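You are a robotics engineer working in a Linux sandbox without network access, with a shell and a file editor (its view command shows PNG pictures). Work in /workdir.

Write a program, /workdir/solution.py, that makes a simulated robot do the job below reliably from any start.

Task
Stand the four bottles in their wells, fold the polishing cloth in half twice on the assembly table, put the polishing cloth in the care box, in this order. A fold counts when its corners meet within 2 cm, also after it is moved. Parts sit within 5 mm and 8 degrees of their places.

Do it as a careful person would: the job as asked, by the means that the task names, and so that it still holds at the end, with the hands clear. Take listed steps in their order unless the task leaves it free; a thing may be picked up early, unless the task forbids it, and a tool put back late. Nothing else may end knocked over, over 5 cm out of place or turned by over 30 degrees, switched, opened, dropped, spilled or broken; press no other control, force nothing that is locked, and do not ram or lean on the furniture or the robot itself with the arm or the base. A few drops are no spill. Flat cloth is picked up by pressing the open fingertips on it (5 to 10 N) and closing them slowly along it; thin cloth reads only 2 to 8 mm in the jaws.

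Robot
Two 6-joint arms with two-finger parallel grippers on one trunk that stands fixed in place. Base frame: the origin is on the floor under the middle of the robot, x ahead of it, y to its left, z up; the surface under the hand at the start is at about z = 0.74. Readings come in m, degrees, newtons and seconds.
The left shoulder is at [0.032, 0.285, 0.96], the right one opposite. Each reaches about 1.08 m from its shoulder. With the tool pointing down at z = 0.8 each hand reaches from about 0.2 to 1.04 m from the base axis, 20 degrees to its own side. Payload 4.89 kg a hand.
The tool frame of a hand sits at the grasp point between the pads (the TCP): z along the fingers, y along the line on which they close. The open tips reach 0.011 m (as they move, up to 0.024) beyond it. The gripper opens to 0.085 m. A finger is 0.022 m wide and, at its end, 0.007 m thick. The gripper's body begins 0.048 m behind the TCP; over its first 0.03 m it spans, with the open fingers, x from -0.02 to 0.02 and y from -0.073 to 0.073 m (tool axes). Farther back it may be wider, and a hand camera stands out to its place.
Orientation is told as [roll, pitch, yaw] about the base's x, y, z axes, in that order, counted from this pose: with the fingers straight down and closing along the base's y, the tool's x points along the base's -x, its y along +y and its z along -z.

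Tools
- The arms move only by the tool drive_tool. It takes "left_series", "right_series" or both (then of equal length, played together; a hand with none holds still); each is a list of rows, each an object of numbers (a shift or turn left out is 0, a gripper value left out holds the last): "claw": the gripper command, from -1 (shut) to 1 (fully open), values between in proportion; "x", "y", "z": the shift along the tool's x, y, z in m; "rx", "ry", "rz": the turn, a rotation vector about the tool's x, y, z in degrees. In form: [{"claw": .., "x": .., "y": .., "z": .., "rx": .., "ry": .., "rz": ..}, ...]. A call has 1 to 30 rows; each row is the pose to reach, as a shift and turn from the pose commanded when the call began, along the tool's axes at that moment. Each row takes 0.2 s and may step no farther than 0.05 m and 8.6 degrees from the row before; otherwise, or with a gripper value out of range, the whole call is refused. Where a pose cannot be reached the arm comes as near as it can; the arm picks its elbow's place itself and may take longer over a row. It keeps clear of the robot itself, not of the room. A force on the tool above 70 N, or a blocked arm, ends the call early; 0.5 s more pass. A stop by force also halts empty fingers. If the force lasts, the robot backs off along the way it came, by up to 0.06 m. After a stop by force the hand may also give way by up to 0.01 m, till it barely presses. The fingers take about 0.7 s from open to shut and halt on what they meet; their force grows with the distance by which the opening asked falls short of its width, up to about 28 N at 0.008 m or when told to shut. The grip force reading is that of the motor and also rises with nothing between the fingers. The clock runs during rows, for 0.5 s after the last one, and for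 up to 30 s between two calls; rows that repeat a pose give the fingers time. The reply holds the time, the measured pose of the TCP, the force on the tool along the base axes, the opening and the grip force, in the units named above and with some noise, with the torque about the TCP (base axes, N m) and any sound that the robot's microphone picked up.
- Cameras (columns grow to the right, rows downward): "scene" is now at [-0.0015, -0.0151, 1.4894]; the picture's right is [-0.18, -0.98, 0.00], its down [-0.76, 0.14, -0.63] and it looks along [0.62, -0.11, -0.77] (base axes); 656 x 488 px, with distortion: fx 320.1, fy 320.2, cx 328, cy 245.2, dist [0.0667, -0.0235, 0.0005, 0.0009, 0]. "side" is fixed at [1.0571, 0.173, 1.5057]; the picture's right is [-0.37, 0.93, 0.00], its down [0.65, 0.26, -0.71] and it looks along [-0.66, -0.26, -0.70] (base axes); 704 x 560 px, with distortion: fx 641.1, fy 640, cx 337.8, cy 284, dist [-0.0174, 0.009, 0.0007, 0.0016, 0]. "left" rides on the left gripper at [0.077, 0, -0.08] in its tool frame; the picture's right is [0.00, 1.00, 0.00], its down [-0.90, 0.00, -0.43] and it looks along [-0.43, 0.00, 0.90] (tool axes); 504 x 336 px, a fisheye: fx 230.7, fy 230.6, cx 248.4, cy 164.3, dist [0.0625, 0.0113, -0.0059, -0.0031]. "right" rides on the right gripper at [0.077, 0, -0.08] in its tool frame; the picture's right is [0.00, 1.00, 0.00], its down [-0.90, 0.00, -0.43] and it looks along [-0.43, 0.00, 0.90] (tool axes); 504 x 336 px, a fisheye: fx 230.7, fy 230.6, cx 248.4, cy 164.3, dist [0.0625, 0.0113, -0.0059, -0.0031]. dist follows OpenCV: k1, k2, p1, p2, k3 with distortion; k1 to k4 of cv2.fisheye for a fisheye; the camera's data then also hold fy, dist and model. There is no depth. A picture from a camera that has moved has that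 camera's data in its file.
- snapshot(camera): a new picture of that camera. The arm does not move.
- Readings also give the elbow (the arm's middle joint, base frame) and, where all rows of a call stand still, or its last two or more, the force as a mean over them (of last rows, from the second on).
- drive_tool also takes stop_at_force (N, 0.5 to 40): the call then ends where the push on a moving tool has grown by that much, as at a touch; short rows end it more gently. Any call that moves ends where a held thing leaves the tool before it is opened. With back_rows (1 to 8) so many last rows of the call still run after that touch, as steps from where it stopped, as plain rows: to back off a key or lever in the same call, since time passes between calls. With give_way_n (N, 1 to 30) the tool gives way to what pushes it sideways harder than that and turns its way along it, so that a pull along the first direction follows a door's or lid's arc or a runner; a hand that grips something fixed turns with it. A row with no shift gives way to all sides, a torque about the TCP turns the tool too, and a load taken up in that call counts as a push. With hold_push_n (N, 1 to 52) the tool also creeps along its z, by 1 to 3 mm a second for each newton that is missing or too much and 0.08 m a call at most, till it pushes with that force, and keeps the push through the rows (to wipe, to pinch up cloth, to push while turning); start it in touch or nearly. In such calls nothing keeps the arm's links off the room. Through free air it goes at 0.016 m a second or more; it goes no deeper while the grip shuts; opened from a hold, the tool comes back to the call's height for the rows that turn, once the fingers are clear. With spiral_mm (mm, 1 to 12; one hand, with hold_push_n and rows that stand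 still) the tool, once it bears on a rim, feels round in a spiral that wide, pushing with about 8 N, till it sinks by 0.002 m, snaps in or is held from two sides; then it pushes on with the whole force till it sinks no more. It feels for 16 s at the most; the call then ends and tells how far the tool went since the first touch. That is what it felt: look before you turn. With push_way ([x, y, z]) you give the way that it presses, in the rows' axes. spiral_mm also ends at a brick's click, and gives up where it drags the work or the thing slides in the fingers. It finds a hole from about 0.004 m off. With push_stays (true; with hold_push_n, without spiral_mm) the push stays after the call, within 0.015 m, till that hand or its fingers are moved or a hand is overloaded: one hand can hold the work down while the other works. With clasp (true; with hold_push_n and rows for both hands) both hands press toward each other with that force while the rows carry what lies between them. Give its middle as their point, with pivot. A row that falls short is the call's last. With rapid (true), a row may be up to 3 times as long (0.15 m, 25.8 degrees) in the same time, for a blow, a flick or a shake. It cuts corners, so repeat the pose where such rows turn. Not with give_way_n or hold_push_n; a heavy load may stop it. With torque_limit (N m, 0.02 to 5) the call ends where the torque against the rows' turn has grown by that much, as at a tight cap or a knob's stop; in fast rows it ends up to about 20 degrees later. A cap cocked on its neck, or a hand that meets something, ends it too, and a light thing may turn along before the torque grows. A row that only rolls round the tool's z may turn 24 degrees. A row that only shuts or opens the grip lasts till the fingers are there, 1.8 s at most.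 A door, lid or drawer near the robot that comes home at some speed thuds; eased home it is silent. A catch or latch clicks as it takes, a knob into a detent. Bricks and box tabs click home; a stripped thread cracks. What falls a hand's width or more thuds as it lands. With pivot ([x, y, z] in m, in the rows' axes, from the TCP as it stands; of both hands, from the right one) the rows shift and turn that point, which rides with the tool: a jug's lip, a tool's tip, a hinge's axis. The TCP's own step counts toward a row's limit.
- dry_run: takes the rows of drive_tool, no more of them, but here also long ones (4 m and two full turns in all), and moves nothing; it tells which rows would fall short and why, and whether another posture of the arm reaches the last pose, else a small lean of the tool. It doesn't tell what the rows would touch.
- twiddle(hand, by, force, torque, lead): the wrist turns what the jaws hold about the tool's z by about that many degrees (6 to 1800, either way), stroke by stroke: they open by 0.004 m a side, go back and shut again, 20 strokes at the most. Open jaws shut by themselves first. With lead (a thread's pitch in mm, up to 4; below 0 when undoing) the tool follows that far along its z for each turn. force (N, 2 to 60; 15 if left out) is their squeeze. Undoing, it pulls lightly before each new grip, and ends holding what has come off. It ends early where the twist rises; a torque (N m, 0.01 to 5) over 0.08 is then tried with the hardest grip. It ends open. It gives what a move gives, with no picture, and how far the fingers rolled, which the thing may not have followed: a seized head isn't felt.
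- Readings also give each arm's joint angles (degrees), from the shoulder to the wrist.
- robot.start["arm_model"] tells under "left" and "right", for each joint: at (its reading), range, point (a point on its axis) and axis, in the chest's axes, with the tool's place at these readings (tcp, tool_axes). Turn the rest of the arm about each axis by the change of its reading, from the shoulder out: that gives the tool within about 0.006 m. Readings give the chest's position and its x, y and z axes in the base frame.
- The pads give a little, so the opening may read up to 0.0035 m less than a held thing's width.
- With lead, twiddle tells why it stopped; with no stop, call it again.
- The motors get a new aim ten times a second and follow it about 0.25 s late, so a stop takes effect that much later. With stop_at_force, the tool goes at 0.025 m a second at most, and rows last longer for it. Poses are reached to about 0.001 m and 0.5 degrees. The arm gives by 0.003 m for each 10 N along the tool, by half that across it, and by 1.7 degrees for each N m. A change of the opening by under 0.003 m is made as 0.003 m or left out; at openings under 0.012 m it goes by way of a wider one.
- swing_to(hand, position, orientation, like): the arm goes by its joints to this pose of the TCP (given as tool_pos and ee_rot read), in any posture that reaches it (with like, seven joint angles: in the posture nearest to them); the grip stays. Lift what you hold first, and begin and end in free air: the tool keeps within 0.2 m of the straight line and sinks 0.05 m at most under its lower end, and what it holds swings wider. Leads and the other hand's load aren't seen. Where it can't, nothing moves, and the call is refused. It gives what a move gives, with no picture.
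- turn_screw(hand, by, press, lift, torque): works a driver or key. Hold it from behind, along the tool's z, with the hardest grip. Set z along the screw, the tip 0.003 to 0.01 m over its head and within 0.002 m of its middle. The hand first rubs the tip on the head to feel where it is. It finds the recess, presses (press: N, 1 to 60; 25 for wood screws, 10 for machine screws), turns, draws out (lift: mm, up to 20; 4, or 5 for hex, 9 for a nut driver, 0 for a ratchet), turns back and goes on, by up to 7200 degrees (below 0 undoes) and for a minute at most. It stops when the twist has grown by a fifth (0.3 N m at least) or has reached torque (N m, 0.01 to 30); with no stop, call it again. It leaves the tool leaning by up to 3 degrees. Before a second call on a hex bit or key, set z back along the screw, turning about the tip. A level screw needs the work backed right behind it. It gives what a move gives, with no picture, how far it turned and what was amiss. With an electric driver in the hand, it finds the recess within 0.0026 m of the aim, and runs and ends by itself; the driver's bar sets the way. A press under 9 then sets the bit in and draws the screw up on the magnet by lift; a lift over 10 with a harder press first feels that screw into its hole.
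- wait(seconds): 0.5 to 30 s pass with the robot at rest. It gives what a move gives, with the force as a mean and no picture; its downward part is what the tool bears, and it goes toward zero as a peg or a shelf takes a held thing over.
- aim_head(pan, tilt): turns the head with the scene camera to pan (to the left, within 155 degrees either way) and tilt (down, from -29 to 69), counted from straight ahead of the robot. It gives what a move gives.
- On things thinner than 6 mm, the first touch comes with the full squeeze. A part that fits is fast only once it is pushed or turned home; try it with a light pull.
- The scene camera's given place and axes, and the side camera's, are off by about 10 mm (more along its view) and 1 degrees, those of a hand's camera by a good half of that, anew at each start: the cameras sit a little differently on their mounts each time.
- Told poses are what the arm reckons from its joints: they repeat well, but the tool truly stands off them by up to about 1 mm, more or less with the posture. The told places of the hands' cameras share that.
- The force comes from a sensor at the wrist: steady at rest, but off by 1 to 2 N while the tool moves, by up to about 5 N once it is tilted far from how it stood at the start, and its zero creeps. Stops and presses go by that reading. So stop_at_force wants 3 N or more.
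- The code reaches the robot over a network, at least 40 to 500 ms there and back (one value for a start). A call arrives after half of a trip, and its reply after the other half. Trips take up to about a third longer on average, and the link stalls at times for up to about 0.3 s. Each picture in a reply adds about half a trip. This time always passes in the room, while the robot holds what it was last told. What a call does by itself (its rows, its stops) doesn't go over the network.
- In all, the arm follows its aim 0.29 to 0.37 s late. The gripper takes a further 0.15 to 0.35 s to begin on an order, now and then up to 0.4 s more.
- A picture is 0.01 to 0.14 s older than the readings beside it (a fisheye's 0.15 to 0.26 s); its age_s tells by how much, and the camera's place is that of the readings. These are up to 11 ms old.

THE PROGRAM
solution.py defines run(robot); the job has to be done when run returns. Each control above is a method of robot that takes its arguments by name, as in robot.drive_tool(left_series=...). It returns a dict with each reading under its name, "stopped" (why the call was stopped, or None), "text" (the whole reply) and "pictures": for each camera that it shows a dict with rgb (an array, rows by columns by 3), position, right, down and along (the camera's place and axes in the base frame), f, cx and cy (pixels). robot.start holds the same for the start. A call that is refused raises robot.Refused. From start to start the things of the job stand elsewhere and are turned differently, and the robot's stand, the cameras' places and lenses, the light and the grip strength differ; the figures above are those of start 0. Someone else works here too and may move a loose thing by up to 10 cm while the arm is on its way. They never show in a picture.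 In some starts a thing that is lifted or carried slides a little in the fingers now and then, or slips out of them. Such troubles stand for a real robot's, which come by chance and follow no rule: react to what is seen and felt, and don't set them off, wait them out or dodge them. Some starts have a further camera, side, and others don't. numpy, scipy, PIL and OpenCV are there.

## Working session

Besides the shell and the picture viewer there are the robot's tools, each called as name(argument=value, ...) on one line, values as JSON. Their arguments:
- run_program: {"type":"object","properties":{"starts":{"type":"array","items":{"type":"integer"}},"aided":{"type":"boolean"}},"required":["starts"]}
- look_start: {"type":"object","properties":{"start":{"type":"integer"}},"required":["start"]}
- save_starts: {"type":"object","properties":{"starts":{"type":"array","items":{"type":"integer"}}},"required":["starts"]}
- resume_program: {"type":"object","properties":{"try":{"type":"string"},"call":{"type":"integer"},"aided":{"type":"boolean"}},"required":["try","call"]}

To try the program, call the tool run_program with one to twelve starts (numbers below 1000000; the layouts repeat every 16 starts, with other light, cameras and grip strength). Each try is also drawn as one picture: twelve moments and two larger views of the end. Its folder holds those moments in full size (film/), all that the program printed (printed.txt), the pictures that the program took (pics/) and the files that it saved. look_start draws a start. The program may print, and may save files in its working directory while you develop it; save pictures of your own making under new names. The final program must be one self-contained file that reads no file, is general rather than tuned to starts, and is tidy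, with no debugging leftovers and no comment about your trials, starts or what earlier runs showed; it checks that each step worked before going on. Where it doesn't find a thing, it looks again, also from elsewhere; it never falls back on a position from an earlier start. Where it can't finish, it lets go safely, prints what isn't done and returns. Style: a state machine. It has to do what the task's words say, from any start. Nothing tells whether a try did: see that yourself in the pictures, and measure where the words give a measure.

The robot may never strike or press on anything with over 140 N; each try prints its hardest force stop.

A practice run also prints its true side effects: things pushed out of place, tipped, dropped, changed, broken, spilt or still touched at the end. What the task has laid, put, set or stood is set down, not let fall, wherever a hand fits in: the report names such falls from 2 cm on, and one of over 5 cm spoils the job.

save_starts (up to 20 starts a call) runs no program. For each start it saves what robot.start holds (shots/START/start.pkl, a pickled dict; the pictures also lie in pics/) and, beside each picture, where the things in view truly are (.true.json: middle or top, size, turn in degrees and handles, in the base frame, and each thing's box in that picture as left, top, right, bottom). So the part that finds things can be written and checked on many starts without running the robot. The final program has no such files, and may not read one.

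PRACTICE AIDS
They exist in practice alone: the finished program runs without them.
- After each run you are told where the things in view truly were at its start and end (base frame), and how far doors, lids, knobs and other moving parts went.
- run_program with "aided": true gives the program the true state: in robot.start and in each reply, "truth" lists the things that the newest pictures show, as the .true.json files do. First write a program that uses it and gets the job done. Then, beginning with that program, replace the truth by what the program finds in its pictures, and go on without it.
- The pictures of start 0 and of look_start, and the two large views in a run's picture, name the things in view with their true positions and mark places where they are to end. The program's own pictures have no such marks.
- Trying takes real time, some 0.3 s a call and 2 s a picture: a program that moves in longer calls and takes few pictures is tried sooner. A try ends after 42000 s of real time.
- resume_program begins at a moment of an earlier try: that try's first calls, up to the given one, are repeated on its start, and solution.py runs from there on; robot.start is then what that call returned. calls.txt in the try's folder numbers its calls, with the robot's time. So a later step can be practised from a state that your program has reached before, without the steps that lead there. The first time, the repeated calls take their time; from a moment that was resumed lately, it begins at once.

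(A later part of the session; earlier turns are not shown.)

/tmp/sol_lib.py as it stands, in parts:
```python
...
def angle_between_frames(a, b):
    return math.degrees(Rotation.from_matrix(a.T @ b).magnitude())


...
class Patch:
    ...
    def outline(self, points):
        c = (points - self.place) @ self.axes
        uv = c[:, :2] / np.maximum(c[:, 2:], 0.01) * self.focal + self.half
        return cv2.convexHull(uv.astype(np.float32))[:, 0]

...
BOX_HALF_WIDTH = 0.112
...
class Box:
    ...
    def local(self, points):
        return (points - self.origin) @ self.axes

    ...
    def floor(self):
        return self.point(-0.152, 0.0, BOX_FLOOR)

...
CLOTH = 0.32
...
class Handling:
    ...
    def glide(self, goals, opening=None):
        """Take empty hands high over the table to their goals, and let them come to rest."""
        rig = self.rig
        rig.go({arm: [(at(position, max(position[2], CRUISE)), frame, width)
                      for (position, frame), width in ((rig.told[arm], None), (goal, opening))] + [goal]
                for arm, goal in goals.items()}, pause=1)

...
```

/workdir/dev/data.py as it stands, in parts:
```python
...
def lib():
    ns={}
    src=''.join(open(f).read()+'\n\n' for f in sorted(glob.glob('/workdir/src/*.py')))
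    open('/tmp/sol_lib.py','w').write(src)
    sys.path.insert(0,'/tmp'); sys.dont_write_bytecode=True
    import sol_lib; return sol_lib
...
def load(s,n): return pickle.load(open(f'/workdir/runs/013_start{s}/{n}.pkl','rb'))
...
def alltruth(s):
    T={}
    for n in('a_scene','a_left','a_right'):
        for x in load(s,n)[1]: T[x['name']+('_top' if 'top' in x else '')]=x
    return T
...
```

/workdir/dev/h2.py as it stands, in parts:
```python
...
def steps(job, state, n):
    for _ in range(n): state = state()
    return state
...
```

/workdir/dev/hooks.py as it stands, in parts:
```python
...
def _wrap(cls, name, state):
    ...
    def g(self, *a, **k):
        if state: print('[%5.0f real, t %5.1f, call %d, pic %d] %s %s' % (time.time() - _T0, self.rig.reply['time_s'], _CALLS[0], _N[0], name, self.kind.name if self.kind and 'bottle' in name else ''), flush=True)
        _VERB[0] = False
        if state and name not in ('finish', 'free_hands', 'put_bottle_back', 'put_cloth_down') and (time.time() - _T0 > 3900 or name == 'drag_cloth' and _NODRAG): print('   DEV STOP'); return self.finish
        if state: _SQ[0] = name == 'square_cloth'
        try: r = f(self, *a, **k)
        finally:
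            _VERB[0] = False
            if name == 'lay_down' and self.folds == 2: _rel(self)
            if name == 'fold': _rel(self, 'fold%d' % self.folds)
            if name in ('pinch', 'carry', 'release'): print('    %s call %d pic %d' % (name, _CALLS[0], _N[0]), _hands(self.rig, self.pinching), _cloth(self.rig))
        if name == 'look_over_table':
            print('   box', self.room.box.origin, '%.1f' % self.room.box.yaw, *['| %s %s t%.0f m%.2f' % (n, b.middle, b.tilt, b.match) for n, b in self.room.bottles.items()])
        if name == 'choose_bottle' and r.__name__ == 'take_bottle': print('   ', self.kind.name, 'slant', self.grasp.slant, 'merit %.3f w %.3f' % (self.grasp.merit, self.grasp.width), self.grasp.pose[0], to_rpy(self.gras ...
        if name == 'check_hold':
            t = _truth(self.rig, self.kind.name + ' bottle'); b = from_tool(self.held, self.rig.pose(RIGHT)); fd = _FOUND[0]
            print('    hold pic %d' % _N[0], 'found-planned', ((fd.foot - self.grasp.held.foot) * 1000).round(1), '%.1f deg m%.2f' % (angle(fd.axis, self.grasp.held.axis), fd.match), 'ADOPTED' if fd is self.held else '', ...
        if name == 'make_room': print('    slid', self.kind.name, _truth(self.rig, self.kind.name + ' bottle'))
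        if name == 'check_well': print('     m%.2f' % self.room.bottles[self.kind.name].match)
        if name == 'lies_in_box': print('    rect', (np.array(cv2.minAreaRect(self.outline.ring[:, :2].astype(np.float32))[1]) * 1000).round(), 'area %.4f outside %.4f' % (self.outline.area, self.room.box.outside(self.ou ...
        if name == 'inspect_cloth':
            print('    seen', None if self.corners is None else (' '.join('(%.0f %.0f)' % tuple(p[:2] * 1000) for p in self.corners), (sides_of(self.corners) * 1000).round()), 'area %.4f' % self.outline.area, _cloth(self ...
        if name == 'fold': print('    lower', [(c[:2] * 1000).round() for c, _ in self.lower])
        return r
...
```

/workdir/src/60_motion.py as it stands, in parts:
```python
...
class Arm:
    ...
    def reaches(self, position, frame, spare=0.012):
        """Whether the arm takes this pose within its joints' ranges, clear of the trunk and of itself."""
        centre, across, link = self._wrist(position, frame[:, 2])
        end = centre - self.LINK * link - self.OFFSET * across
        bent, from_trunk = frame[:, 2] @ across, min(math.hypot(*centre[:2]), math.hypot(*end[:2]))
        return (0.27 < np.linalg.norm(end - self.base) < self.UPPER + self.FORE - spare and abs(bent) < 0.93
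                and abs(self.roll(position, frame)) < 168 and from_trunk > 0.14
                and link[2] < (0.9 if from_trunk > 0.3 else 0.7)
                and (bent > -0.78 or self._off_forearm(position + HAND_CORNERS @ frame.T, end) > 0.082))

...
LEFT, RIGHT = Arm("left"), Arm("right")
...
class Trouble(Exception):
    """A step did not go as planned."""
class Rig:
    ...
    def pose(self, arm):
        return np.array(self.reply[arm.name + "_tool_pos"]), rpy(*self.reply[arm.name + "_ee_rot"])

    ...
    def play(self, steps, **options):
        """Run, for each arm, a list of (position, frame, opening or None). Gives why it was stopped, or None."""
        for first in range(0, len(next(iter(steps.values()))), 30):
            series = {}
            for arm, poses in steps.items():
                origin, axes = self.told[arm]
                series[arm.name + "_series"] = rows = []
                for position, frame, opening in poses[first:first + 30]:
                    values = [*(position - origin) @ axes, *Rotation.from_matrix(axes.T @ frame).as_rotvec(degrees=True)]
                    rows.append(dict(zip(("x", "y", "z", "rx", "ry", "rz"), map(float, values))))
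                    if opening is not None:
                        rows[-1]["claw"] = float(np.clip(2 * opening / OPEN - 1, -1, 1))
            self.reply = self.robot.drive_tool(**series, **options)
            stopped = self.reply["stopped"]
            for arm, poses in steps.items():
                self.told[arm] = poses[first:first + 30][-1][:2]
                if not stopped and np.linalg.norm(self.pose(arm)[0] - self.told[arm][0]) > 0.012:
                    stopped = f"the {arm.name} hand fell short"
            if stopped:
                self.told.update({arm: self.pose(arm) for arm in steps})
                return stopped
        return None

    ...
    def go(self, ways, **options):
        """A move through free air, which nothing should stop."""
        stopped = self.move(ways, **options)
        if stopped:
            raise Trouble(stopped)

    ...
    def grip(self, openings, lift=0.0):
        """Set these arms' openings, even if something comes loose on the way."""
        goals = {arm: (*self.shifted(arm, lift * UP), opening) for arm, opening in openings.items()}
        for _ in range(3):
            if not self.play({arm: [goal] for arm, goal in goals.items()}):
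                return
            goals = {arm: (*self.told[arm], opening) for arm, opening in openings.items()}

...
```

```bash
cd /workdir && cat src/75_clothplan.py src/85_clothjob.py src/99_run.py
```

```text
# ---------------------------------------------------------------- planning with the cloth

AHEAD, LEFTWARD = heading(0), heading(90)
SIDES = {LEFT: LEFTWARD, RIGHT: -LEFTWARD}
TIP_OPENING = 0.046
# The hands' way as they draw the hanging cloth out: ahead of its later middle, and up.
LAYING = [(-0.235, 1.05), (-0.18, 0.975), (-0.07, 0.875), (0.06, 0.79), (0.115, 0.772)]
# The cloth's depth and width after no, one and two folds.
SHAPES = [(0.314, 0.318), (0.158, 0.32), (0.162, 0.158)]
# The leading fingertip's way in a fold: its share of the way, its height, and how far the fingers point back.
RISING = [(0.06, 0.038, 0), (0.25, 0.093, 10), (0.5, 0.117, 20)]
SINKING = [(0.75, 0.082, 32), (0.86, 0.052, 39), (0.95, 0.02, 42), (1.0, 0.0, 42)]
# Its way out from under the flap: onward, up, and how far the fingers point back.
LEAVING = [(0.055, 0.006, 34), (0.065, 0.06, 20)]
# A fingertip's way as it draws the folded cloth off the table: outward and up. Then in the box: leftward of the middle and up.
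PEELING = [(0.015, 0.04, 5), (0.05, 0.085, 30)]
STOWING = [(0.16, 0.075, 35), (0.09, 0.075, 35), (0.04, 0.07, 35), (0.0, 0.06, 30), (-0.03, 0.042, 20)]
# One hand's way as it draws the cloth out by a tip: along the way, from the middle of the folding place, and up.
DRAWING = [(-0.27, 1.22), (-0.22, 1.12), (-0.1, 0.98), (0.06, 0.84), (0.21, 0.775)]
# With the open cloth's middle nearer than this, the wrists would come too near the trunk in the first fold.
NEAREST_MIDDLE = 0.555
PIN_LEAN, SINK_STEP = 10, 0.012
# Allowances on each hand's aim in the first and the second fold: ahead and leftward.
AIMS = [{LEFT: (0.001, 0.008), RIGHT: (-0.002, 0.005)}, {LEFT: (-0.004, 0.005)}]


class Pinch:
    """How an edge of so many layers is pinched, and how it is laid down again.

    The fingers close from this width, inset from the corner. The leading fingertip later comes to rest at the height
    pin, with a flap of cloth beyond it that falls flat as the fingers open."""

    def __init__(self, width, lean, inset, thickness, flap, pin, opening):
        self.width, self.lean, self.inset, self.thickness = width, lean, inset, thickness
        self.flap, self.pin, self.opening = flap, pin, opening


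PINCHES = [Pinch(width=0.046, lean=5, inset=0.047, thickness=(0.0015, 0.0095), flap=0.032, pin=0.014, opening=0.05),
           Pinch(width=0.048, lean=8, inset=0.06, thickness=(0.005, 0.017), flap=0.050, pin=0.024, opening=0.06),
           Pinch(width=0.054, lean=13, inset=0.078, thickness=(0.008, 0.03), flap=0.044, pin=0.024, opening=0.058)]


def folds_of(corners):
    """The number of folds that fits an oblong of this size; None if none does."""
    for folds, shape in enumerate(SHAPES):
        if corners is not None and np.abs(sides_of(corners) - 2 * list(shape)).max() < 0.024:
            return folds
    return None


def finger_pose(point, out, camera, lean, width):
    """The pose in which the fingers close along out, with the outer one's tip at the point and, by lean, the lower."""
    along = np.cross(UP, out)
    frame = turn(along, lean) @ down_frame(along * np.sign(along @ camera))
    return point - tip_reach(width) * frame[:, 2] - width / 2 * np.sign(frame[:, 1] @ out) * frame[:, 1], frame


def edge_pose(point, out, camera, pinch):
    """The pose that presses one fingertip on the table just outside an edge, and the other on the cloth."""
    tip = at(point + 0.005 * out, TABLE + 0.007 * math.sin(math.radians(pinch.lean)) - 0.004)
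    return finger_pose(tip, out, camera, pinch.lean, pinch.width)


def tip_pose(room, arm, tip, outward):
    """The pose in which the arm pinches a tip and can then turn it outward; None if there is none."""
    spot = tip.point - 0.018 * tip.out
    floor = room.support(spot + finger_points(TIP_OPENING)[:, [1]] * np.cross(UP, tip.out))
    position = at(spot, np.nan_to_num(floor, nan=TABLE).max() + tip_reach(TIP_OPENING) - 0.001)
    for swing in (0, 10, -10, 20, -20, 30, -30):
        frame = down_frame(turn(UP, swing) @ tip.out)
        twist = arm.roll(position, frame) - arm.roll(position, down_frame(outward))
        if arm.reaches(position, frame) and arm.reaches(position + 0.1 * UP, frame, 0.004) and abs(twist) < 150 \
                and clearance(room, arm, (position + 0.006 * UP, frame), TIP_OPENING, cloth=False) > 0.002:
            return position, frame
    return None


def choose_tips(room, outline):
    """A tip for each hand: the two that are most likely to be the ends of one edge of the cloth."""
    tips, best = outline.tips()[:7], (2.2, None)
    for a in tips:
        for b in tips:
            span = np.linalg.norm(a.point - b.point)
            side = unit(a.point - b.point)
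            merit = min(a.sharpness, 1.05) + min(b.sharpness, 1.05) + 3 * span + 0.1 * side[1] + 0.02 * (a.point + b.point)[0]
            if 0.15 < span < CLOTH + 0.012 and side[1] > -0.1 and merit > best[0]:
                poses = {LEFT: tip_pose(room, LEFT, a, LEFTWARD), RIGHT: tip_pose(room, RIGHT, b, -LEFTWARD)}
                if None not in poses.values() and np.linalg.norm(poses[LEFT][0] - poses[RIGHT][0]) > 0.15:
                    best = merit, {LEFT: a, RIGHT: b}
    return best[1]


def bare_table(room):
    points = room.grid.points(TABLE)
    return room.table & (room.clutter == 0) & (room.board.off_board(points) > 0.004) & (room.box.outside(points) > 0.06)


def folding_place(room):
    """The middle of a bare part of the table where both arms reach the open cloth, in line with the box if it can be."""
    roomy = ndimage.minimum_filter(bare_table(room), int((CLOTH + 0.065) / room.grid.cell), mode="constant")
    spots = room.grid.points(0.0)[roomy]
    if not len(spots):
        raise Trouble("no room on the table to spread the cloth")
    cost = np.linalg.norm((spots - room.box.floor - CLOTH / 4 * AHEAD) * [2, 1, 0], axis=1)
    cost += 10 * np.maximum(NEAREST_MIDDLE - spots[:, 0], 0)
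    for arm, side in SIDES.items():
        cost += 10 * np.maximum(np.linalg.norm((spots + 0.16 * AHEAD + 0.11 * side - arm.base)[:, :2], axis=1) - 0.86, 0)
    return spots[np.argmin(cost)]


def hanging_pose(arm, position, roll):
    """A pose for a hand from which the cloth hangs; the higher it is, the more its fingers point outward."""
    outward = unit((position - arm.base) * [1, 1, 0])
    return position, arm.rolled(position, unit(max(0.0, position[2] - 0.85) / 0.37 * outward - UP), roll)


def drawing_way(room, arm, roll):
    """The poses in which one hand draws the hanging cloth out near the folding place; None if there is no room."""
    place, bare = folding_place(room), ndimage.distance_transform_edt(bare_table(room)) * room.grid.cell
    options = [(np.linalg.norm(shift) + 0.15 * abs(heading(way)[0]), place + shift, heading(way))
               for shift in Grid((0, 0), 0.18, 0.03).points(0.0).reshape(-1, 3) for way in range(-180, 180, 30)]
    for _, middle, way in sorted(options, key=lambda option: option[0]):
        spots = np.array([at(middle + along * way, z) for along, z in DRAWING])
        if room.at(bare, np.vstack([spots, spots[-1] + 0.04 * way])).min() > 0.09:
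            poses = [hanging_pose(arm, spot, roll) for spot in spots]
            if all(arm.reaches(*pose, spare=0.03) for pose in poses):
                return poses
    return None
class ClothStates(BottleStates):

    def find_cloth(self):
        """Look over the whole table for the cloth."""
        rig, room = self.rig, self.room
        for looks in FIRST_LOOKS:
            self.glide(looks, OPEN)
            shots = [rig.shot(arm) for arm in looks]
            room.map_table(shots)
            room.map_cloth(shots)
            if room.cloth_middle() is not None:
                self.cloth_at = room.cloth_middle()
                return self.inspect_cloth
        raise Trouble("the cloth is not seen")

    def look_at_cloth(self):
        """Both hands look down on the cloth, each from its own side."""
        rig, room = self.rig, self.room
        for _ in range(3):
            self.glide({arm: within_reach(arm, at(self.cloth_at + 0.1 * side, 0.99), down_frame(side))
                        for arm, side in SIDES.items()}, OPEN)
            outline = Outline([rig.shot(arm) for arm in SIDES], TABLE + 0.004, self.cloth_at, 0.36, room.others(None))
            aimed, self.cloth_at = self.cloth_at, outline.middle
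            if np.linalg.norm(outline.middle - aimed) < 0.04:
                break
        return outline

    def inspect_cloth(self):
        """Judge from the cloth's outline what is to be done with it next."""
        room = self.room
        self.outline = self.look_at_cloth()
        self.corners = self.outline.oblong(AHEAD)
        folds = folds_of(self.corners)
        on_table = (room.support(self.outline.ring) == TABLE).mean() > 0.97
        if on_table and folds in (0, self.folds) and self.fold_is_true(folds):
            self.folds = folds
            return (self.first_fold, self.second_fold, self.check_box)[folds]
        return self.start_over(layered=bool(folds or self.folds))

    def start_over(self, layered):
        """The state that opens the cloth out again. Where corners lie on each other, one hand must part them first."""
        self.folds, self.lower, self.layered = 0, [], layered
        self.tries["spread"] += 1
        return self.drag_cloth if layered or self.tries["spread"] > 2 else self.spread_cloth

    def fold_is_true(self, folds):
        """Whether, by the outline, the corners just laid over meet those that were seen beneath them."""
        lower, self.lower, errors = self.lower, [], [0.0]
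        for corner, toward in lower:
            offsets = self.corners - corner
            near = np.argmin(np.linalg.norm(offsets, axis=1))
            spine = max((offsets[near - 1], offsets[(near + 1) % 4]), key=lambda offset: offset @ toward)
            errors.append(np.linalg.norm(offsets[near]))
            errors.append(2 * (spine @ toward - SHAPES[folds][folds - 1]) if folds else 0.0)
        return max(errors) < 0.03

    def pinch(self, poses, newtons):
        """Press the open fingertips down at these poses and close them. Gives what each hand then holds."""
        rig = self.rig
        idle = {arm: rig.force(arm)[2] for arm in poses}
        rig.go({arm: [(position + 0.016 * UP, frame)] for arm, (position, frame) in poses.items()})
        rig.move({arm: [pose] for arm, pose in poses.items()}, step=0.008)
        rig.press({arm: idle[arm] + newtons for arm in poses})
        self.pinching = list(poses)
        rig.grip({arm: 0.0 for arm in poses}, lift=0.0012)
        return {arm: rig.width(arm) for arm in poses}

    def carry(self, ways, **options):
        """Move hands that hold the cloth, and check that they still do."""
        self.rig.go(ways, **options)
        if min(self.rig.width(arm) for arm in ways) < 0.0012:
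            raise Trouble("the cloth has left the fingers")

    def release(self, opening, rise=0.0):
        rig, arms = self.rig, self.pinching
        rig.grip({arm: opening for arm in arms}, lift=rise)
        self.pinching = []
        rig.go({arm: [rig.shifted(arm, 0.09 * UP)] for arm in arms})

    def pinch_tips(self, tips, outward):
        """Look at each tip from close by, then pinch it. False if the cloth no longer lies as it did."""
        rig, room = self.rig, self.room
        poses = {arm: tip_pose(room, arm, tip, outward[arm]) for arm, tip in tips.items()}
        self.glide({arm: (position + 0.075 * UP, frame) for arm, (position, frame) in poses.items()}, TIP_OPENING)
        for arm, tip in tips.items():
            floor = poses[arm][0][2] - tip_reach(TIP_OPENING)
            near = [t for t in Outline([rig.shot(arm)], floor + 0.007, tip.point, 0.15, room.others(None)).tips()
                    if np.linalg.norm(t.point - tip.point) < 0.025 and angle(t.out, tip.out) < 40]
            poses[arm] = tip_pose(room, arm, near[0], outward[arm]) if near else None
            if poses[arm] is None:
                return False
        if min(self.pinch(poses, 4.0).values()) < 0.0012:
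            raise Trouble("a tip of the cloth was missed")
        return True

    def pinch_top_layer(self, arm, tip):
        """Pinch up the top layer alone, a little way in from a tip, with a light touch."""
        rig, width = self.rig, 0.03
        frame = tip_pose(self.room, arm, tip, tip.out)[1]
        self.glide({arm: (at(tip.point - 0.035 * tip.out, TABLE + 0.06 + tip_reach(width)), frame)}, width)
        idle = rig.force(arm)[2]
        rig.move({arm: [rig.shifted(arm, -0.063 * UP)]}, step=0.004, stop_at_force=3)
        for _ in range(4):
            excess = rig.force(arm)[2] - idle - 2.0
            if abs(excess) < 0.5:
                break
            rig.move({arm: [rig.shifted(arm, np.clip(excess / 1000, -0.003, 0.003) * UP)]}, pause=1)
        self.pinching = [arm]
        rig.grip({arm: 0.0}, lift=tip_reach(0.0) - tip_reach(width))

    def spread_cloth(self):
        """Take two neighbouring corners, let the cloth hang from them, and draw it out flat on the table."""
        rig = self.rig
        tips = choose_tips(self.room, self.outline)
        if tips is None:
            return self.drag_cloth
        if not self.pinch_tips(tips, SIDES):
            return self.inspect_cloth
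        place = folding_place(self.room)
        span = np.linalg.norm(rig.told[LEFT][0] - rig.told[RIGHT][0])
        start, rise = (rig.told[LEFT][0] + rig.told[RIGHT][0]) / 2, 0.1 * UP
        hang, swing = at(place - 0.24 * AHEAD, 1.09), wrap(90 - bearing(rig.told[LEFT][0] - rig.told[RIGHT][0]))
        ways = {}
        for arm, side in SIDES.items():
            position, frame = rig.told[arm]
            twist = wrap(bearing(side) - bearing(frame[:, 0]))
            ways[arm] = [(position + rise, frame)] + [
                (start + rise + (hang - start - rise) * [s, s, math.sqrt(s)] + turn(UP, s * swing) @ (position - start) * 0.98,
                 turn(UP, s * twist) @ frame) for s in (0.25, 0.5, 0.75, 1.0)]
        self.carry(ways)
        rig.move({arm: [(hang + (CLOTH / 2 - 0.005) * side, down_frame(side))] for arm, side in SIDES.items()},
                 step=0.005, stop_at_force=3)
        span = np.linalg.norm(rig.told[LEFT][0] - rig.told[RIGHT][0])
        self.carry({arm: [(at(place + x * AHEAD + span / 2 * side, z), down_frame(side)) for x, z in LAYING]
                    for arm, side in SIDES.items()})
        self.release(0.04, rise=0.004)
        self.cloth_at = place
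        return self.inspect_cloth

    def drag_cloth(self):
        """Lift the cloth by one tip, so that it falls open, and draw it out over the folding place."""
        rig, room, middle = self.rig, self.room, self.outline.middle
        options = []
        loose = self.layered * (LEFTWARD - AHEAD)
        for tip in sorted(self.outline.tips(),
                          key=lambda tip: -tip.sharpness - 4 * np.linalg.norm(tip.point - middle) - tip.out @ loose):
            for arm in SIDES:
                pose = tip_pose(room, arm, tip, tip.out)
                way = pose and drawing_way(room, arm, arm.roll(*pose))
                if way:
                    options.append((arm, tip, way))
                    break
        if not options:
            raise Trouble("no tip of the cloth is within reach")
        arm, tip, way = options[self.tries["drag"] // 2 % len(options)]
        self.tries["drag"] += 1
        self.glide({other: PARK[other] for other in SIDES if other is not arm})
        if self.layered:
            self.pinch_top_layer(arm, tip)
        elif not self.pinch_tips({arm: tip}, {arm: tip.out}):
            return self.inspect_cloth
        position, roll = rig.told[arm][0], arm.roll(*rig.told[arm])
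        self.carry({arm: [within_reach(arm, *hanging_pose(arm, at(position, z), roll)) for z in (0.85, 1.0, way[0][0][2])]
                    + way[:1]}, pause=4)
        self.carry({arm: way[1:]})
        self.release(0.04, rise=0.004)
        self.cloth_at, self.tries["spread"] = (way[0][0] + way[-1][0]) * [0.5, 0.5, 0], 0
        return self.inspect_cloth

    def find_corner(self, arm, near, a, b, reach):
        """The outline that this hand sees, and in it the corner of the edges that face a and b, or None."""
        outline = Outline([self.rig.shot(arm)], TABLE + 0.004 + 0.003 * self.folds, near, 0.15)
        corner, blunt = outline.corner(near, unit(a + b), reach)
        if blunt > 0.022:
            return outline, None
        return outline, outline.square(corner, a, b) if self.folds else corner

    def pinch_edge(self, ends, out):
        """Pinch the edge that faces out, each arm near the corner given to it, with its camera toward that corner.

        False if the cloth no longer lies as it did."""
        rig, pinch = self.rig, PINCHES[self.folds]
        self.glide({arm: (position + 0.045 * UP, frame) for arm, (corner, side) in ends.items()
                    for position, frame in [edge_pose(corner - pinch.inset * side, out, side, pinch)]}, pinch.width)
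        poses = {}
        self.tries["edge"] += 1
        for arm, (corner, side) in ends.items():
            outline, seen = self.find_corner(arm, corner, out, side, 0.018)
            if seen is None and self.tries["edge"] < 3:
                return False
            spot = (corner if seen is None else seen) - pinch.inset * side
            point = outline.edge(spot, out)
            poses[arm] = edge_pose(spot if point is None else point, out, side, pinch)
        self.tries["edge"] = 0
        for width in self.pinch(poses, 7.0).values():
            if not pinch.thickness[0] < width < pinch.thickness[1]:
                raise Trouble("the fingers have not all the layers of the cloth's edge")
        return True

    def lay_down(self, pins, out, lean):
        """Keep each outer fingertip on its pin's place while the other finger opens and lets the flap unfold."""
        rig, pinch = self.rig, PINCHES[self.folds]
        for _ in range(3):
            steps = {}
            for arm, (point, side) in pins.items():
                widths = [rig.width(arm), *np.linspace(max(0.013, rig.width(arm) + 0.004), pinch.opening, 7)]
                steps[arm] = [(*finger_pose(point, out, side, lean, width), asked)
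                              for width, asked in zip(widths + widths[-1:], widths[1:] + 2 * widths[-1:])]
            if not rig.play(steps):
                break
        self.pinching = []

    def fold(self, hands, toward):
        """Lay the edge that faces toward over the one opposite.

        Each hand has the corner that it carries, the corner that this is to meet, and the side that they are on."""
        rig, pinch = self.rig, PINCHES[self.folds]
        if not all(arm.reaches(*edge_pose(upper - pinch.inset * side, toward, side, pinch), spare=0.002)
                   for arm, (upper, _, side) in hands.items()):
            return self.start_over(layered=self.folds > 0)
        if not self.pinch_edge({arm: (upper, side) for arm, (upper, _, side) in hands.items()}, toward):
            return self.inspect_cloth
        starts = {arm: rig.told[arm][0] for arm in hands}
        lowers = {arm: lower for arm, (_, lower, _) in hands.items()}

        def pin(arm):
            aim = lowers[arm] + at(AIMS[self.folds][arm], 0.0)
            return at(aim + pinch.flap * toward - pinch.inset * hands[arm][2], TABLE + pinch.pin)

        def pose(arm, point, lean):
            return finger_pose(point, -toward, hands[arm][2], lean, rig.width(arm))

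        def arc(marks, level):
            return {arm: [pose(arm, at(starts[arm] + share * (pin(arm) - starts[arm]), level + z), lean)
                          for share, z, lean in marks] for arm in hands}

        self.carry(arc(RISING, TABLE), pause=1)
        for arm, (_, lower, side) in hands.items():
            seen = self.find_corner(arm, lower, -toward, side, 0.045)[1]
            lowers[arm] = lower if seen is None else seen
        self.carry(arc(SINKING, TABLE + pinch.pin), step=SINK_STEP)
        self.lay_down({arm: (pin(arm), hands[arm][2]) for arm in hands}, -toward, SINKING[-1][2])
        rig.go({arm: [pose(arm, pin(arm) - x * toward + z * UP, lean) for x, z, lean in LEAVING] for arm in hands}, step=0.02)
        self.folds, self.tries["spread"] = self.folds + 1, 0
        self.lower = [(lower, toward) for lower in lowers.values()]
        self.cloth_at = self.cloth_at - CLOTH / 4 * toward
        return self.inspect_cloth

    def first_fold(self):
        """Both hands bring the far edge onto the near one.

        The upper layer is set a little to the left, as it will be the inner one of the second fold."""
        near_right, far_right, far_left, near_left = self.corners
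        left = unit(far_left + near_left - far_right - near_right)
        return self.fold({LEFT: (far_left, near_left, left), RIGHT: (far_right, near_right, -left)}, np.cross(left, UP))

    def second_fold(self):
        """The left hand brings the right edge onto the left one, so that the new crease faces the box."""
        near_right, _, _, near_left = self.corners
        right = unit(near_right - near_left)
        self.glide({RIGHT: PARK[RIGHT]})
        return self.fold({LEFT: (near_right, near_left, np.cross(right, UP))}, right)

    def check_box(self):
        """Before the cloth is taken up, see that the box and the bottles are where they were."""
        self.glide({LEFT: PARK[LEFT]})
        return self.stow_cloth if self.bottles_stand(self.look_into_box()) else self.choose_bottle

    def look_into_box(self):
        return self.look(RIGHT, self.room.box.point(-0.12, 0, 0), 1.08)

    def stow_cloth(self):
        """Pinch the middle of the last crease and draw the cloth, low and flat, over the rim onto the floor of the box."""
        rig, box, pinch = self.rig, self.room.box, PINCHES[2]
        near_right, far_right, _, _ = self.corners
        ahead = unit(far_right - near_right)
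        right = np.cross(ahead, UP)
        if not self.pinch_edge({RIGHT: (near_right, -ahead)}, right):
            return self.inspect_cloth
        start, width, (ahead_in_box, left) = rig.told[RIGHT][0], rig.width(RIGHT), box.axes.T[:2]
        middle = box.floor + (pinch.inset - CLOTH / 4 + 0.008) * ahead_in_box
        self.carry({RIGHT: [finger_pose(at(start + x * right, TABLE + z), -right, -ahead, lean, width)
                            for x, z, lean in PEELING]
                    + [finger_pose(middle + y * left + z * UP, left, -ahead_in_box, lean, width)
                       for y, z, lean in STOWING]}, step=0.03)
        pin = middle + (pinch.flap - CLOTH / 4) * left + pinch.pin * UP
        self.carry({RIGHT: [finger_pose(pin, left, -ahead_in_box, PIN_LEAN, width)]}, step=SINK_STEP)
        self.lay_down({RIGHT: (pin, -ahead_in_box)}, left, PIN_LEAN)
        rig.go({RIGHT: [rig.shifted(RIGHT, 0.09 * UP)]})
        self.cloth_at = box.floor * [1, 1, 0]
        return self.square_cloth

    def lies_in_box(self, shot):
        """Whether the shot shows the cloth within the box, at the size that two folds give it."""
        room = self.room
        self.outline = Outline([shot], BOX_FLOOR + 0.012, self.cloth_at, 0.3, room.others(None))
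        size = np.array(cv2.minAreaRect(self.outline.ring[:, :2].astype(np.float32))[1])
        return (room.box.outside(self.outline.ring).max() < 0.003 and np.abs(size - CLOTH / 2).max() < 0.025
                and self.outline.area > 0.85 * size.prod())

    def square_cloth(self):
        """Slide the cloth's loose corners against the box's wall, to even them; then slide it to the middle of the floor."""
        rig, box = self.rig, self.room.box
        if not self.lies_in_box(self.look_into_box()):
            return self.inspect_cloth
        ring = box.local(self.outline.ring)
        left = ring[ring[:, 0] < ring[:, 0].min() + 0.05, 1].max()
        near = ring[ring[:, 1] > left - 0.05, 0].min()
        frames = [turn(box.axes[:, 1], lean) @ down_frame(-box.axes[:, 0]) for lean in (0, -10, -20)]

        def pose(x, y, z):
            poses = [(box.point(x, y, BOX_FLOOR + z) - tip_reach(0.0) * frame[:, 2], frame) for frame in frames]
            return next((pose for pose in poses if RIGHT.reaches(*pose)), poses[-1])

        strokes = [((near + 0.04, left - 0.035), (near + 0.04, BOX_HALF_WIDTH - 0.026)),
                   ((box.local(self.outline.middle)[0], BOX_HALF_WIDTH - CLOTH / 4 - 0.004), box.local(box.floor)[:2])]
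        self.glide({RIGHT: pose(*strokes[0][0], 0.05)}, 0.0)
        for start, end in strokes:
            rig.go({RIGHT: [pose(*start, 0.05)]})
            rig.go({RIGHT: [pose(*start, 0.015), pose(*end, 0.015)]}, step=0.008, pause=1)
            rig.go({RIGHT: [pose(*end, 0.05)]})
        return self.check_result

    def check_result(self):
        """See that the cloth lies folded within the box, and the bottles still stand in their wells."""
        shot = self.look_into_box()
        self.stowed = self.lies_in_box(shot)
        if not self.bottles_stand(shot):
            return self.choose_bottle
        return self.finish if self.stowed else self.inspect_cloth
class Job(ClothStates):
    """The whole state machine. Each state does one step and gives the next state."""

    def recover(self):
        """Free the hands after a step went wrong, and look at things again."""
        self.free_hands()
        if self.room.box is None:
            return self.calibrate
        return self.find_cloth if all(map(self.placed, KINDS)) and not self.stowed else self.survey

    def free_hands(self):
        """Set down what is held, and take both hands up."""
        rig = self.rig
        rig.rest()
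        if self.held is not None and rig.width(RIGHT) > 0.015:
            self.put_bottle_back()
        self.held = None
        if self.pinching:
            self.put_cloth_down()
        for arm in SIDES:
            position, frame = rig.told[arm]
            if position[2] < CRUISE:
                rig.move({arm: [(position + 0.06 * UP, frame), within_reach(arm, at(position, CRUISE + 0.06), frame)]})

    def put_bottle_back(self):
        """Return the held bottle to where it was taken or, if there is no way there, set it down where it is."""
        rig, (position, frame) = self.rig, self.grasp.pose
        try:
            rig.go({RIGHT: [rig.shifted(RIGHT, 0.04 * UP)]})
            self.travel(RIGHT, (position + 0.04 * UP, frame))
        except Trouble:
            position, frame = at(rig.told[RIGHT][0], TABLE + 0.025), rig.told[RIGHT][1]
        if rig.width(RIGHT) > 0.015:
            rig.move({RIGHT: [(position - 0.004 * UP, frame)]}, step=0.005, stop_at_force=4)
            rig.grip({RIGHT: self.grasp.width})

    def put_cloth_down(self):
        """Lower the hands that still hold the cloth onto what lies beneath them, and open them."""
        rig, room = self.rig, self.room
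        ways = {}
        for arm in self.pinching:
            position, frame = rig.told[arm]
            if rig.width(arm) > 0.0012 and position[2] > TABLE + 0.05:
                if room.box.outside(position) < 0.08 or not room.at(ndimage.minimum_filter(room.table, 33), position):
                    position = at(folding_place(room) + 0.09 * SIDES[arm], max(position[2], CRUISE))
                    rig.move({arm: [(at(rig.told[arm][0], position[2]), frame), (position, frame)]})
                ways[arm] = [(at(position, TABLE + 0.05), frame)]
        if ways:
            rig.move(ways, step=0.02)
        rig.grip({arm: 0.04 for arm in self.pinching}, lift=0.004)
        self.pinching = []

    def finish(self):
        """Leave the hands empty and clear of the table, and tell what is not done."""
        self.free_hands()
        self.rig.move({arm: [(at(self.rig.told[arm][0], 1.05), self.rig.told[arm][1]), pose] for arm, pose in PARK.items()})
        undone = [f"the {kind.name} bottle is not in its well" for kind in KINDS if not self.placed(kind)]
        if not self.stowed:
            undone += ["the cloth is not folded twice"] * (self.folds < 2) + ["the cloth is not in the care box"]
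        print("Not done: " + "; ".join(undone) if undone else "Done.")


def run(robot):
    job = Job(robot)
    state, steps, troubles = job.calibrate, 0, 0
    while state != job.finish and steps < MOST_STEPS and troubles < MOST_TROUBLES:
        steps += 1
        try:
            state = state()
        except (Trouble, robot.Refused, ValueError, cv2.error) as trouble:
            print(f"{state.__name__}: {trouble}")
            state, troubles = job.recover, troubles + 1
    job.finish()
```

```bash
cd /workdir && for d in runs/05[4-9]* runs/06*; do if grep -q "==" $d/printed.txt 2>/dev/null; then echo $d; grep "==" $d/printed.txt | sed 's/CLOTH.*//' ; fi; done; grep -h "play" runs/06*/printed.txt | sed 's/.*w[0-9.]* //' | sed 's/[0-9.]\+/N/g' | sort | uniq -c; grep -n "ALLOW" dev/src_v4/*.py | head
```

```text
runs/054_start34
  ==  c2-c1 [-8.  6.  7.] c3-c0 [-9. 16. 10.] max 18 
  == fold1 c2-c1 [-8.  6.  7.] c3-c0 [-9. 16. 10.] max 18 
  ==  c0-c1 [ 9. -4. 20.] c3-c1 [ 2.  3. 13.] c2-c1 [-7.  5.  5.] max 18 
  == fold2 c0-c1 [ 9. -4. 20.] c3-c1 [ 2.  3. 13.] c2-c1 [-7.  5.  5.] max 18 
  ==  c0-c1 [ 5. -1. 19.] c3-c1 [ 4. -2. 12.] c2-c1 [-9. -2.  5.] max 14 
  == box c0-c1 [ 5. -1. 19.] c3-c1 [ 4. -2. 12.] c2-c1 [-9. -2.  5.] max 14 
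  == box c0-c1 [ 5. -1. 19.] c3-c1 [ 3.  0. 12.] c2-c1 [-9. -1.  5.] max 14 
runs/054_start37
  ==  c2-c1 [-3.  9. 13.] c3-c0 [-16.  19.   7.] max 25 
  == fold1 c2-c1 [-3.  9. 13.] c3-c0 [-16.  19.   7.] max 25 
  ==  c0-c3 [-18.   3.   5.] c1-c2 [-25.  11.   9.] max 27 
  == fold1 c0-c3 [-18.   3.   5.] c1-c2 [-25.  11.   9.] max 27 
  ==  c3-c0 [ 2. 10.  5.] c1-c2 [ 28. -16.   1.] max 32 
  == fold1 c3-c0 [ 2. 10.  5.] c1-c2 [ 28. -16.   1.] max 32 
runs/055_start37
  ==  c2-c1 [-8.  3.  5.] c3-c0 [-7. 14. 10.] max 16 
runs/056_start37
  ==  c2-c1 [0. 8. 8.] c3-c0 [12. 22. 12.] max 25 
runs/057_start37
  ==  c2-c1 [3. 7. 8.] c3-c0 [21. 19. 11.] max 28 
runs/058_start37
  == fold1 c2-c1 [8. 6. 6.] c3-c0 [13. 16. 13.] max 21 
runs/059_start37
  == fold1 c2-c1 [6. 4. 5.] c3-c0 [15. 15. 12.] max 21 
runs/061_start37
  == fold1 c2-c1 [3. 2. 6.] c3-c0 [11. 10.  9.] max 15 
runs/062_start37
  == fold1 c2-c1 [5. 7. 7.] c3-c0 [ 0. 16. 14.] max 16 
  == fold2 c0-c1 [ 4. -2. 20.] c3-c1 [ 2. -2. 12.] c2-c1 [5. 7. 6.] max 9 
runs/063_start60
  == fold1 c2-c1 [ 7. 12.  5.] c3-c0 [-9. 18.  9.] max 20 
  == fold2 c0-c1 [13. -1. 21.] c3-c1 [ 6.  1. 12.] c2-c1 [ 7. 13.  5.] max 15 
  ==  c0-c1 [ 5. -4. 21.] c3-c1 [ 7. -3. 12.] c2-c1 [7. 9. 6.] max 13 
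  == box c0-c1 [ 5. -4. 21.] c3-c1 [ 7. -3. 12.] c2-c1 [7. 9. 6.] max 13 
  == box c0-c1 [ 4.  1. 21.] c3-c1 [ 6.  1. 12.] c2-c1 [7. 4. 7.] max 8 
runs/064_start35
  == fold1 c2-c1 [ 3.  4. 10.] c3-c0 [-2. 13.  9.] max 13 
  == fold2 c0-c1 [-4. -4. 18.] c3-c1 [-6. -3. 10.] c2-c1 [3. 4. 5.] max 11 
  ==  c0-c1 [-12.  -1.  17.] c3-c1 [-2.  0. 11.] c2-c1 [3. 2. 5.] max 15 
  == box c0-c1 [-12.  -1.  17.] c3-c1 [-2.  0. 11.] c2-c1 [3. 2. 5.] max 15 
  == box c0-c1 [-15.   0.  17.] c3-c1 [-3.  0. 11.] c2-c1 [3. 0. 6.] max 18 
runs/064_start42
  == fold1 c2-c1 [4. 3. 7.] c3-c0 [ 2. 14. 14.] max 14 
  == fold2 c0-c1 [-4. -5. 20.] c3-c1 [-5. -3. 10.] c2-c1 [3. 4. 5.] max 11 
  ==  c0-c1 [-8. -7. 20.] c3-c1 [-2. -6. 11.] c2-c1 [4. 2. 5.] max 15 
  == box c0-c1 [-8. -7. 20.] c3-c1 [-2. -6. 11.] c2-c1 [4. 2. 5.] max 15 
  == box c0-c1 [-12.  -5.  17.] c3-c1 [-2. -4. 11.] c2-c1 [4. 0. 6.] max 17 
     27 
      1 N (right hand): the force on the tool changed by as mu
     26 N (right hand): the force on the tool changed by as muc
      2 N (right hand): the force on the tool passed its limit 
      2 the right hand fell short
```

```bash
cd /workdir && cp -r src dev/src_v5 && grep -h "passed its limit" runs/064_start42/printed.txt | head -3; python3 - <<'E'
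def sub(p,a,b):
    s=open(p).read(); assert s.count(a)==1,(p,a,s.count(a)); open(p,'w').write(s.replace(a,b))
sub('src/75_clothplan.py',"AIMS = [{LEFT: (0.001, 0.008), RIGHT: (-0.002, 0.005)}, {LEFT: (-0.004, 0.005)}]","AIMS = [{LEFT: (0.001, 0.008), RIGHT: (-0.004, 0.005)}, {LEFT: (0.002, 0.006)}]")
sub('src/85_clothjob.py','''        """Slide the cloth's loose corners against the box's wall, to even them; then slide it to the middle of the floor."""''','''        """Slide the cloth's loose corners gently against the box's wall, to even them."""''')
sub('src/85_clothjob.py','''        strokes = [((near + 0.04, left - 0.035), (near + 0.04, BOX_HALF_WIDTH - 0.026)),
                   ((box.local(self.outline.middle)[0], BOX_HALF_WIDTH - CLOTH / 4 - 0.004), box.local(box.floor)[:2])]
        self.glide({RIGHT: pose(*strokes[0][0], 0.05)}, 0.0)
        for start, end in strokes:
            rig.go({RIGHT: [pose(*start, 0.05)]})
            rig.go({RIGHT: [pose(*start, 0.015), pose(*end, 0.015)]}, step=0.008, pause=1)
            rig.go({RIGHT: [pose(*end, 0.05)]})
''','''        start, end = (near + 0.04, left - 0.035), (near + 0.04, BOX_HALF_WIDTH - 0.026)
        self.glide({RIGHT: pose(*start, 0.05)}, 0.0)
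        rig.go({RIGHT: [pose(*start, 0.015), pose(*end, 0.015)]}, step=0.008, pause=1)
        rig.go({RIGHT: [pose(*end, 0.05)]})
''')
sub('src/60_motion.py','''        for first in range(0, len(next(iter(steps.values()))), 30):
            series = {}
''','''        turns = [angle_between_frames(self.told[arm][1], pose[1]) for arm, poses in steps.items() for pose in poses]
        most = 30 if max(turns, default=0) < 80 else 20
        for first in range(0, len(next(iter(steps.values()))), most):
            series = {}
''')
s=open('src/60_motion.py').read().replace('first:first + 30','first:first + most'); open('src/60_motion.py','w').write(s)
sub('src/60_motion.py','''            if not self.play({arm: [goal] for arm, goal in goals.items()}):
                return
''','''            stopped = self.play({arm: [goal] for arm, goal in goals.items()})
            if not stopped:
                return
            if "limit" in stopped:
                raise Trouble(stopped)
''')
E
cat dev/t_plan.py | head -60; cat dev/build.sh
```

```text
      play {} r(746 -275 53)F(58.7 -32.5 11.6)w72.0 stopped in row 1 (right hand): the force on the tool passed its limit 
      play {} r(757 -275 45)F(48.6 -5.3 -2.9)w83.7 stopped in row 1 (right hand): the force on the tool passed its limit 
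import sys,time; sys.path.insert(0,'/workdir/dev')
from data import *
S=lib(); F=fixes(S)
for s in STARTS:
    T=alltruth(s); shots=[shot(S,F,s,n) for n in('a_right','e_right','f_right','a_left')]; t0=time.time()
    R=S.Room(); b=S.refine_box(shots[:2],S.find_box(shots[:2]),S.KINDS)[0]
    R.box=R.board=b; R.map_table(shots); R.map_cloth(shots)
    for k in S.KINDS:
        x=S.find_bottle(shots[:3],k,R); t=T[k.name+' bottle']
        if x is None or np.linalg.norm(x.middle-t['centre'])>0.005: print('  BAD',k.name,x and (x.middle-t['centre'],x.match))
        if x: R.bottles[k.name]=x
    R.map_table(shots); R.map_cloth(shots); o=[]
    for k in S.KINDS:
        if k.name not in R.bottles: continue
        t0=time.time(); G=S.grasps(R,R.bottles[k.name])
        if not G: o.append(k.name+' nograsp'); continue
        g=G[0]; u=S.well_frame(R,g.held,g.pose) if g.slant==0 else S.upright_place(R,g.held,g.pose) if g.slant<90 else S.lying_place(R,g.held,g.pose)
        o.append('%s s%d m%.3f %s %s %.1fs'%(k.name[:3],g.slant,g.merit,S.to_rpy(g.pose[1]).round(),None if u is None else S.to_rpy(u).round() if g.slant==0 else (u[0].round(2).tolist(),S.to_rpy(u[1]).round().tolist()),time.time()-t0))
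    print(s,'\n    '.join(o))
#!/bin/bash
# usage: build.sh [extra files appended]
cd /workdir; for f in src/*.py; do cat $f; echo; echo; done | python3 -c "import sys; sys.stdout.write(sys.stdin.read().rstrip()+'\n')" > solution.py
for f in "$@"; do cat $f >> solution.py; done
python3 -B -c "import solution"; wc -l solution.py
```

```bash
cd /workdir && timeout 550 python3 dev/t_plan.py 2>&1 | cut -c1-170; cat src/10_geometry.py | sed -n 1,40p
```

```text
17 cle s0 m0.041 [ 0.  0. 60.] [ 0.  0. 80.] 0.3s
    sea s50 m0.041 [-0. 40. 89.] ([0.52, -0.18, 0.8], [0.0, -50.0, 69.0]) 0.9s
    pol s0 m0.041 [ 0.  0. 60.] [ 0.  0. 30.] 0.3s
    fil s50 m0.041 [ 0. 40. 88.] ([0.73, -0.15, 0.79], [0.0, -50.0, 8.0]) 0.9s
20 cle s90 m0.010 [0. 0. 2.] ([0.8, -0.05, 0.77], [0.0, 0.0, -58.0]) 2.0s
    sea s50 m0.041 [ 0. 40. 89.] ([0.67, 0.07, 0.8], [0.0, -50.0, 49.0]) 0.8s
    pol s50 m0.034 [ 0. 40. 88.] ([0.42, 0.04, 0.81], [0.0, -50.0, 68.0]) 0.5s
    fil s50 m0.034 [-0. 40. 91.] ([0.46, 0.11, 0.8], [-0.0, -50.0, 51.0]) 0.7s
21 cle s0 m0.041 [ 0.  0. 60.] [ 0.  0. 80.] 0.3s
    sea s0 m0.041 [ 0.  0. 60.] [ 0.  0. 90.] 0.2s
    pol s25 m0.002 [   0.  -25. -150.] ([0.38, -0.15, 0.8], [0.0, -25.0, -130.0]) 0.2s
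    fil s0 m0.041 [  0.   0. -60.] [  0.   0. -90.] 0.2s
22 cle s0 m0.041 [ 0.  0. 60.] [ 0.  0. 80.] 0.3s
    sea s50 m0.041 [  0.  40. 101.] ([0.4, 0.02, 0.8], [-0.0, -50.0, 81.0]) 0.7s
    pol s0 m0.041 [  0.   0. -45.] [  0.   0. -35.] 0.3s
    fil s0 m0.041 [ 0.  0. 75.] [ 0.  0. 85.] 0.3s
23 cle s0 m0.041 [ 0.  0. 60.] [ 0.  0. 80.] 0.3s
    sea s50 m0.040 [ 0. 40. 89.] ([0.44, -0.12, 0.79], [0.0, -50.0, -11.0]) 1.1s
    pol s0 m0.041 [  0.   0. -30.] [  0.   0. -30.] 0.3s
    fil s0 m0.041 [ 0.  0. 75.] [ 0.  0. 85.] 0.4s
26 cle s65 m0.033 [-0. 25.  2.] None 4.0s
    sea s0 m0.041 [ 0.  0. 60.] [ 0.  0. 90.] 0.4s
    pol s50 m0.040 [ 0. 40. 89.] ([0.61, -0.13, 0.79], [0.0, -50.0, 9.0]) 1.4s
    fil s50 m0.041 [ 0. 40. 91.] ([0.46, -0.12, 0.79], [-0.0, -50.0, -9.0]) 0.9s
27 cle s50 m0.040 [-0. 40. 88.] ([0.6, 0.05, 0.79], [0.0, -50.0, 28.0]) 1.4s
    sea s0 m0.041 [ 0.  0. 75.] [ 0.  0. 85.] 0.3s
    pol s50 m0.040 [-0. 40. 90.] ([0.41, 0.02, 0.8], [-0.0, -50.0, 10.0]) 0.8s
    fil s0 m0.041 [ 0.  0. 75.] [ 0.  0. 85.] 0.3s
28 cle s0 m0.041 [ 0.  0. 60.] [ 0.  0. 80.] 0.3s
    sealer nograsp
    pol s0 m0.041 [ 0.  0. 60.] [ 0.  0. 30.] 0.3s
    filler nograsp
29 cle s50 m0.041 [ 0. 40. 86.] ([0.72, -0.15, 0.8], [0.0, -50.0, 66.0]) 0.9s
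    sea s25 m0.010 [  0. -25. -75.] ([0.4, -0.2, 0.81], [0.0, -25.0, -55.0]) 0.3s
    pol s0 m0.041 [ 0.  0. 60.] [ 0.  0. 30.] 0.4s
    filler nograsp
30 cle s0 m0.041 [ 0.  0. 75.] [ 0.  0. 85.] 0.3s
    sea s0 m0.041 [ 0.  0. 90.] [ 0.  0. 90.] 0.3s
    pol s50 m0.041 [ 0. 40. 91.] ([0.56, 0.03, 0.8], [-0.0, -50.0, -29.0]) 1.0s
    fil s57 m0.038 [-0. 33. 91.] ([0.46, 0.0, 0.79], [-0.0, -57.0, -9.0]) 1.1s
31 cle s0 m0.041 [ 0.  0. 75.] [ 0.  0. 85.] 0.3s
    sea s57 m0.039 [ 0. 33. 91.] ([0.47, 0.02, 0.8], [-0.0, -57.0, 71.0]) 1.2s
    pol s50 m0.035 [ 0. 40. 90.] ([0.47, 0.01, 0.8], [0.0, -50.0, 70.0]) 0.8s
    fil s0 m0.041 [ 0.  0. 75.] [ 0.  0. 85.] 0.3s
import collections
import functools
import math

import cv2
import numpy as np
from scipy import ndimage
from scipy.optimize import least_squares
from scipy.spatial.transform import Rotation

TABLE = 0.74
UP = np.array([0.0, 0.0, 1.0])
TOOL_DOWN = np.diag([-1.0, 1.0, -1.0])
OPEN = 0.085


# ---------------------------------------------------------------- geometry

def unit(v):
    v = np.asarray(v, float)
    return v / max(np.linalg.norm(v), 1e-12)


def at(xy, z):
    return np.array([xy[0], xy[1], z], float)


def heading(degrees):
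    return np.array([math.cos(math.radians(degrees)), math.sin(math.radians(degrees)), 0.0])


def bearing(v):
    return math.degrees(math.atan2(v[1], v[0]))


def wrap(degrees):
    return (degrees + 180.0) % 360.0 - 180.0


def turn(axis, degrees):
```

```bash
cd /workdir && python3 - <<'E'
def sub(p,a,b):
    s=open(p).read(); assert s.count(a)==1,(p,a,s.count(a)); open(p,'w').write(s.replace(a,b))
sub('src/60_motion.py','''        return (0.27 < np.linalg.norm(end - self.base) < self.UPPER + self.FORE - spare and abs(bent) < 0.93
''','''        least = 0.22 if frame[2, 2] < -0.85 else 0.27
        return (least < np.linalg.norm(end - self.base) < self.UPPER + self.FORE - spare and abs(bent) < 0.93
''')
E
cat > dev/t_dry3.py <<'E'
import pickle,collections,re,sys
sys.path.insert(0,'dev')
from data import *
L=lib()
d=pickle.load(open('runs/066_start42/dry.pkl','rb'))
R=L.RIGHT; n=collections.Counter()
for p,f,path,t in d:
    if 'every row' in t: n['ok',bool(R.reaches(p,f))]+=1
    elif "robot's body" in t.split(';')[0]:
        m=re.search(r'\(row (\d+): ([^;]*); short by ([\d.]+) m',t)
        q,g=path[int(m.group(1))-1]; n['bad',bool(R.reaches(q,g))]+=1
        if R.reaches(q,g): print(q,g[:,2],t)
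print(n)
E
python3 dev/t_dry3.py; sed -i 's/^for s in STARTS:/for s in map(int,sys.argv[1:]) if sys.argv[1:] else STARTS:/' dev/t_plan.py; python3 dev/t_plan.py 21 29 26| cut -c1-170; python3 - <<'E'
import sys; sys.path.insert(0,'/workdir/dev')
from data import *
for s in (21,29,26):
    T=alltruth(s); print(s,{k:(v.get('centre'),v.get('tilt')) for k,v in T.items() if 'bottle' in k and 'top' not in k})
E
```

```text
[0.2545 0.0766 0.7907] [ 0.7831 -0.1997 -0.589 ] right hand would fall short: row 4 (row 4: the arm would meet the robot's body; short by 0.025 m and 5.0 degrees; no clear posture reaches the last pose from here; it does with the tool turned by [9.0, 29.0, 2.0] degrees about the base axes)
Counter({('ok', True): 307, ('ok', False): 72, ('bad', False): 32, ('bad', True): 1})
21 cle s0 m0.041 [ 0.  0. 60.] [ 0.  0. 80.] 0.3s
    sea s0 m0.041 [ 0.  0. 60.] [ 0.  0. 90.] 0.2s
    pol s0 m0.040 [ 0.  0. 30.] [ 0.  0. 30.] 0.3s
    fil s0 m0.041 [  0.   0. -60.] [  0.   0. -90.] 0.2s
29 cle s50 m0.041 [ 0. 40. 86.] ([0.72, -0.15, 0.8], [0.0, -50.0, 66.0]) 0.7s
    sea s0 m0.041 [ 0.  0. 60.] [ 0.  0. 90.] 0.3s
    pol s0 m0.041 [ 0.  0. 60.] [ 0.  0. 30.] 0.3s
    fil s25 m0.010 [   0.  -25. -120.] ([0.4, -0.2, 0.8], [0.0, -25.0, -100.0]) 0.2s
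26 cle s65 m0.033 [-0. 25.  2.] None 3.0s
    sea s0 m0.041 [ 0.  0. 60.] [ 0.  0. 90.] 0.3s
    pol s50 m0.040 [ 0. 40. 89.] ([0.61, -0.13, 0.79], [0.0, -50.0, 9.0]) 1.1s
    fil s50 m0.041 [ 0. 40. 91.] ([0.46, -0.12, 0.79], [-0.0, -50.0, -9.0]) 0.7s
21 {'sealer bottle': ([0.434, -0.258, 0.806], 0), 'cleaner bottle': ([0.578, -0.313, 0.814], 0), 'polish bottle': ([0.372, -0.281, 0.799], 0), 'filler bottle': ([0.444, -0.324, 0.793], 0)}
29 {'sealer bottle': ([0.4, -0.296, 0.806], 0), 'cleaner bottle': ([0.661, -0.161, 0.765], 90), 'polish bottle': ([0.492, -0.302, 0.799], 0), 'filler bottle': ([0.313, -0.322, 0.793], 0)}
26 {'sealer bottle': ([0.49, -0.268, 0.806], 0), 'cleaner bottle': ([0.829, -0.2, 0.765], 90), 'polish bottle': ([0.561, -0.127, 0.757], 90), 'filler bottle': ([0.434, -0.159, 0.754], 90)}
```

```bash
cd /workdir && sed -i 's/time.time() - _T0 > 3900/time.time() - _T0 > 7000/' dev/hooks.py && dev/build.sh dev/hooks.py
```

```text
2356 solution.py
```

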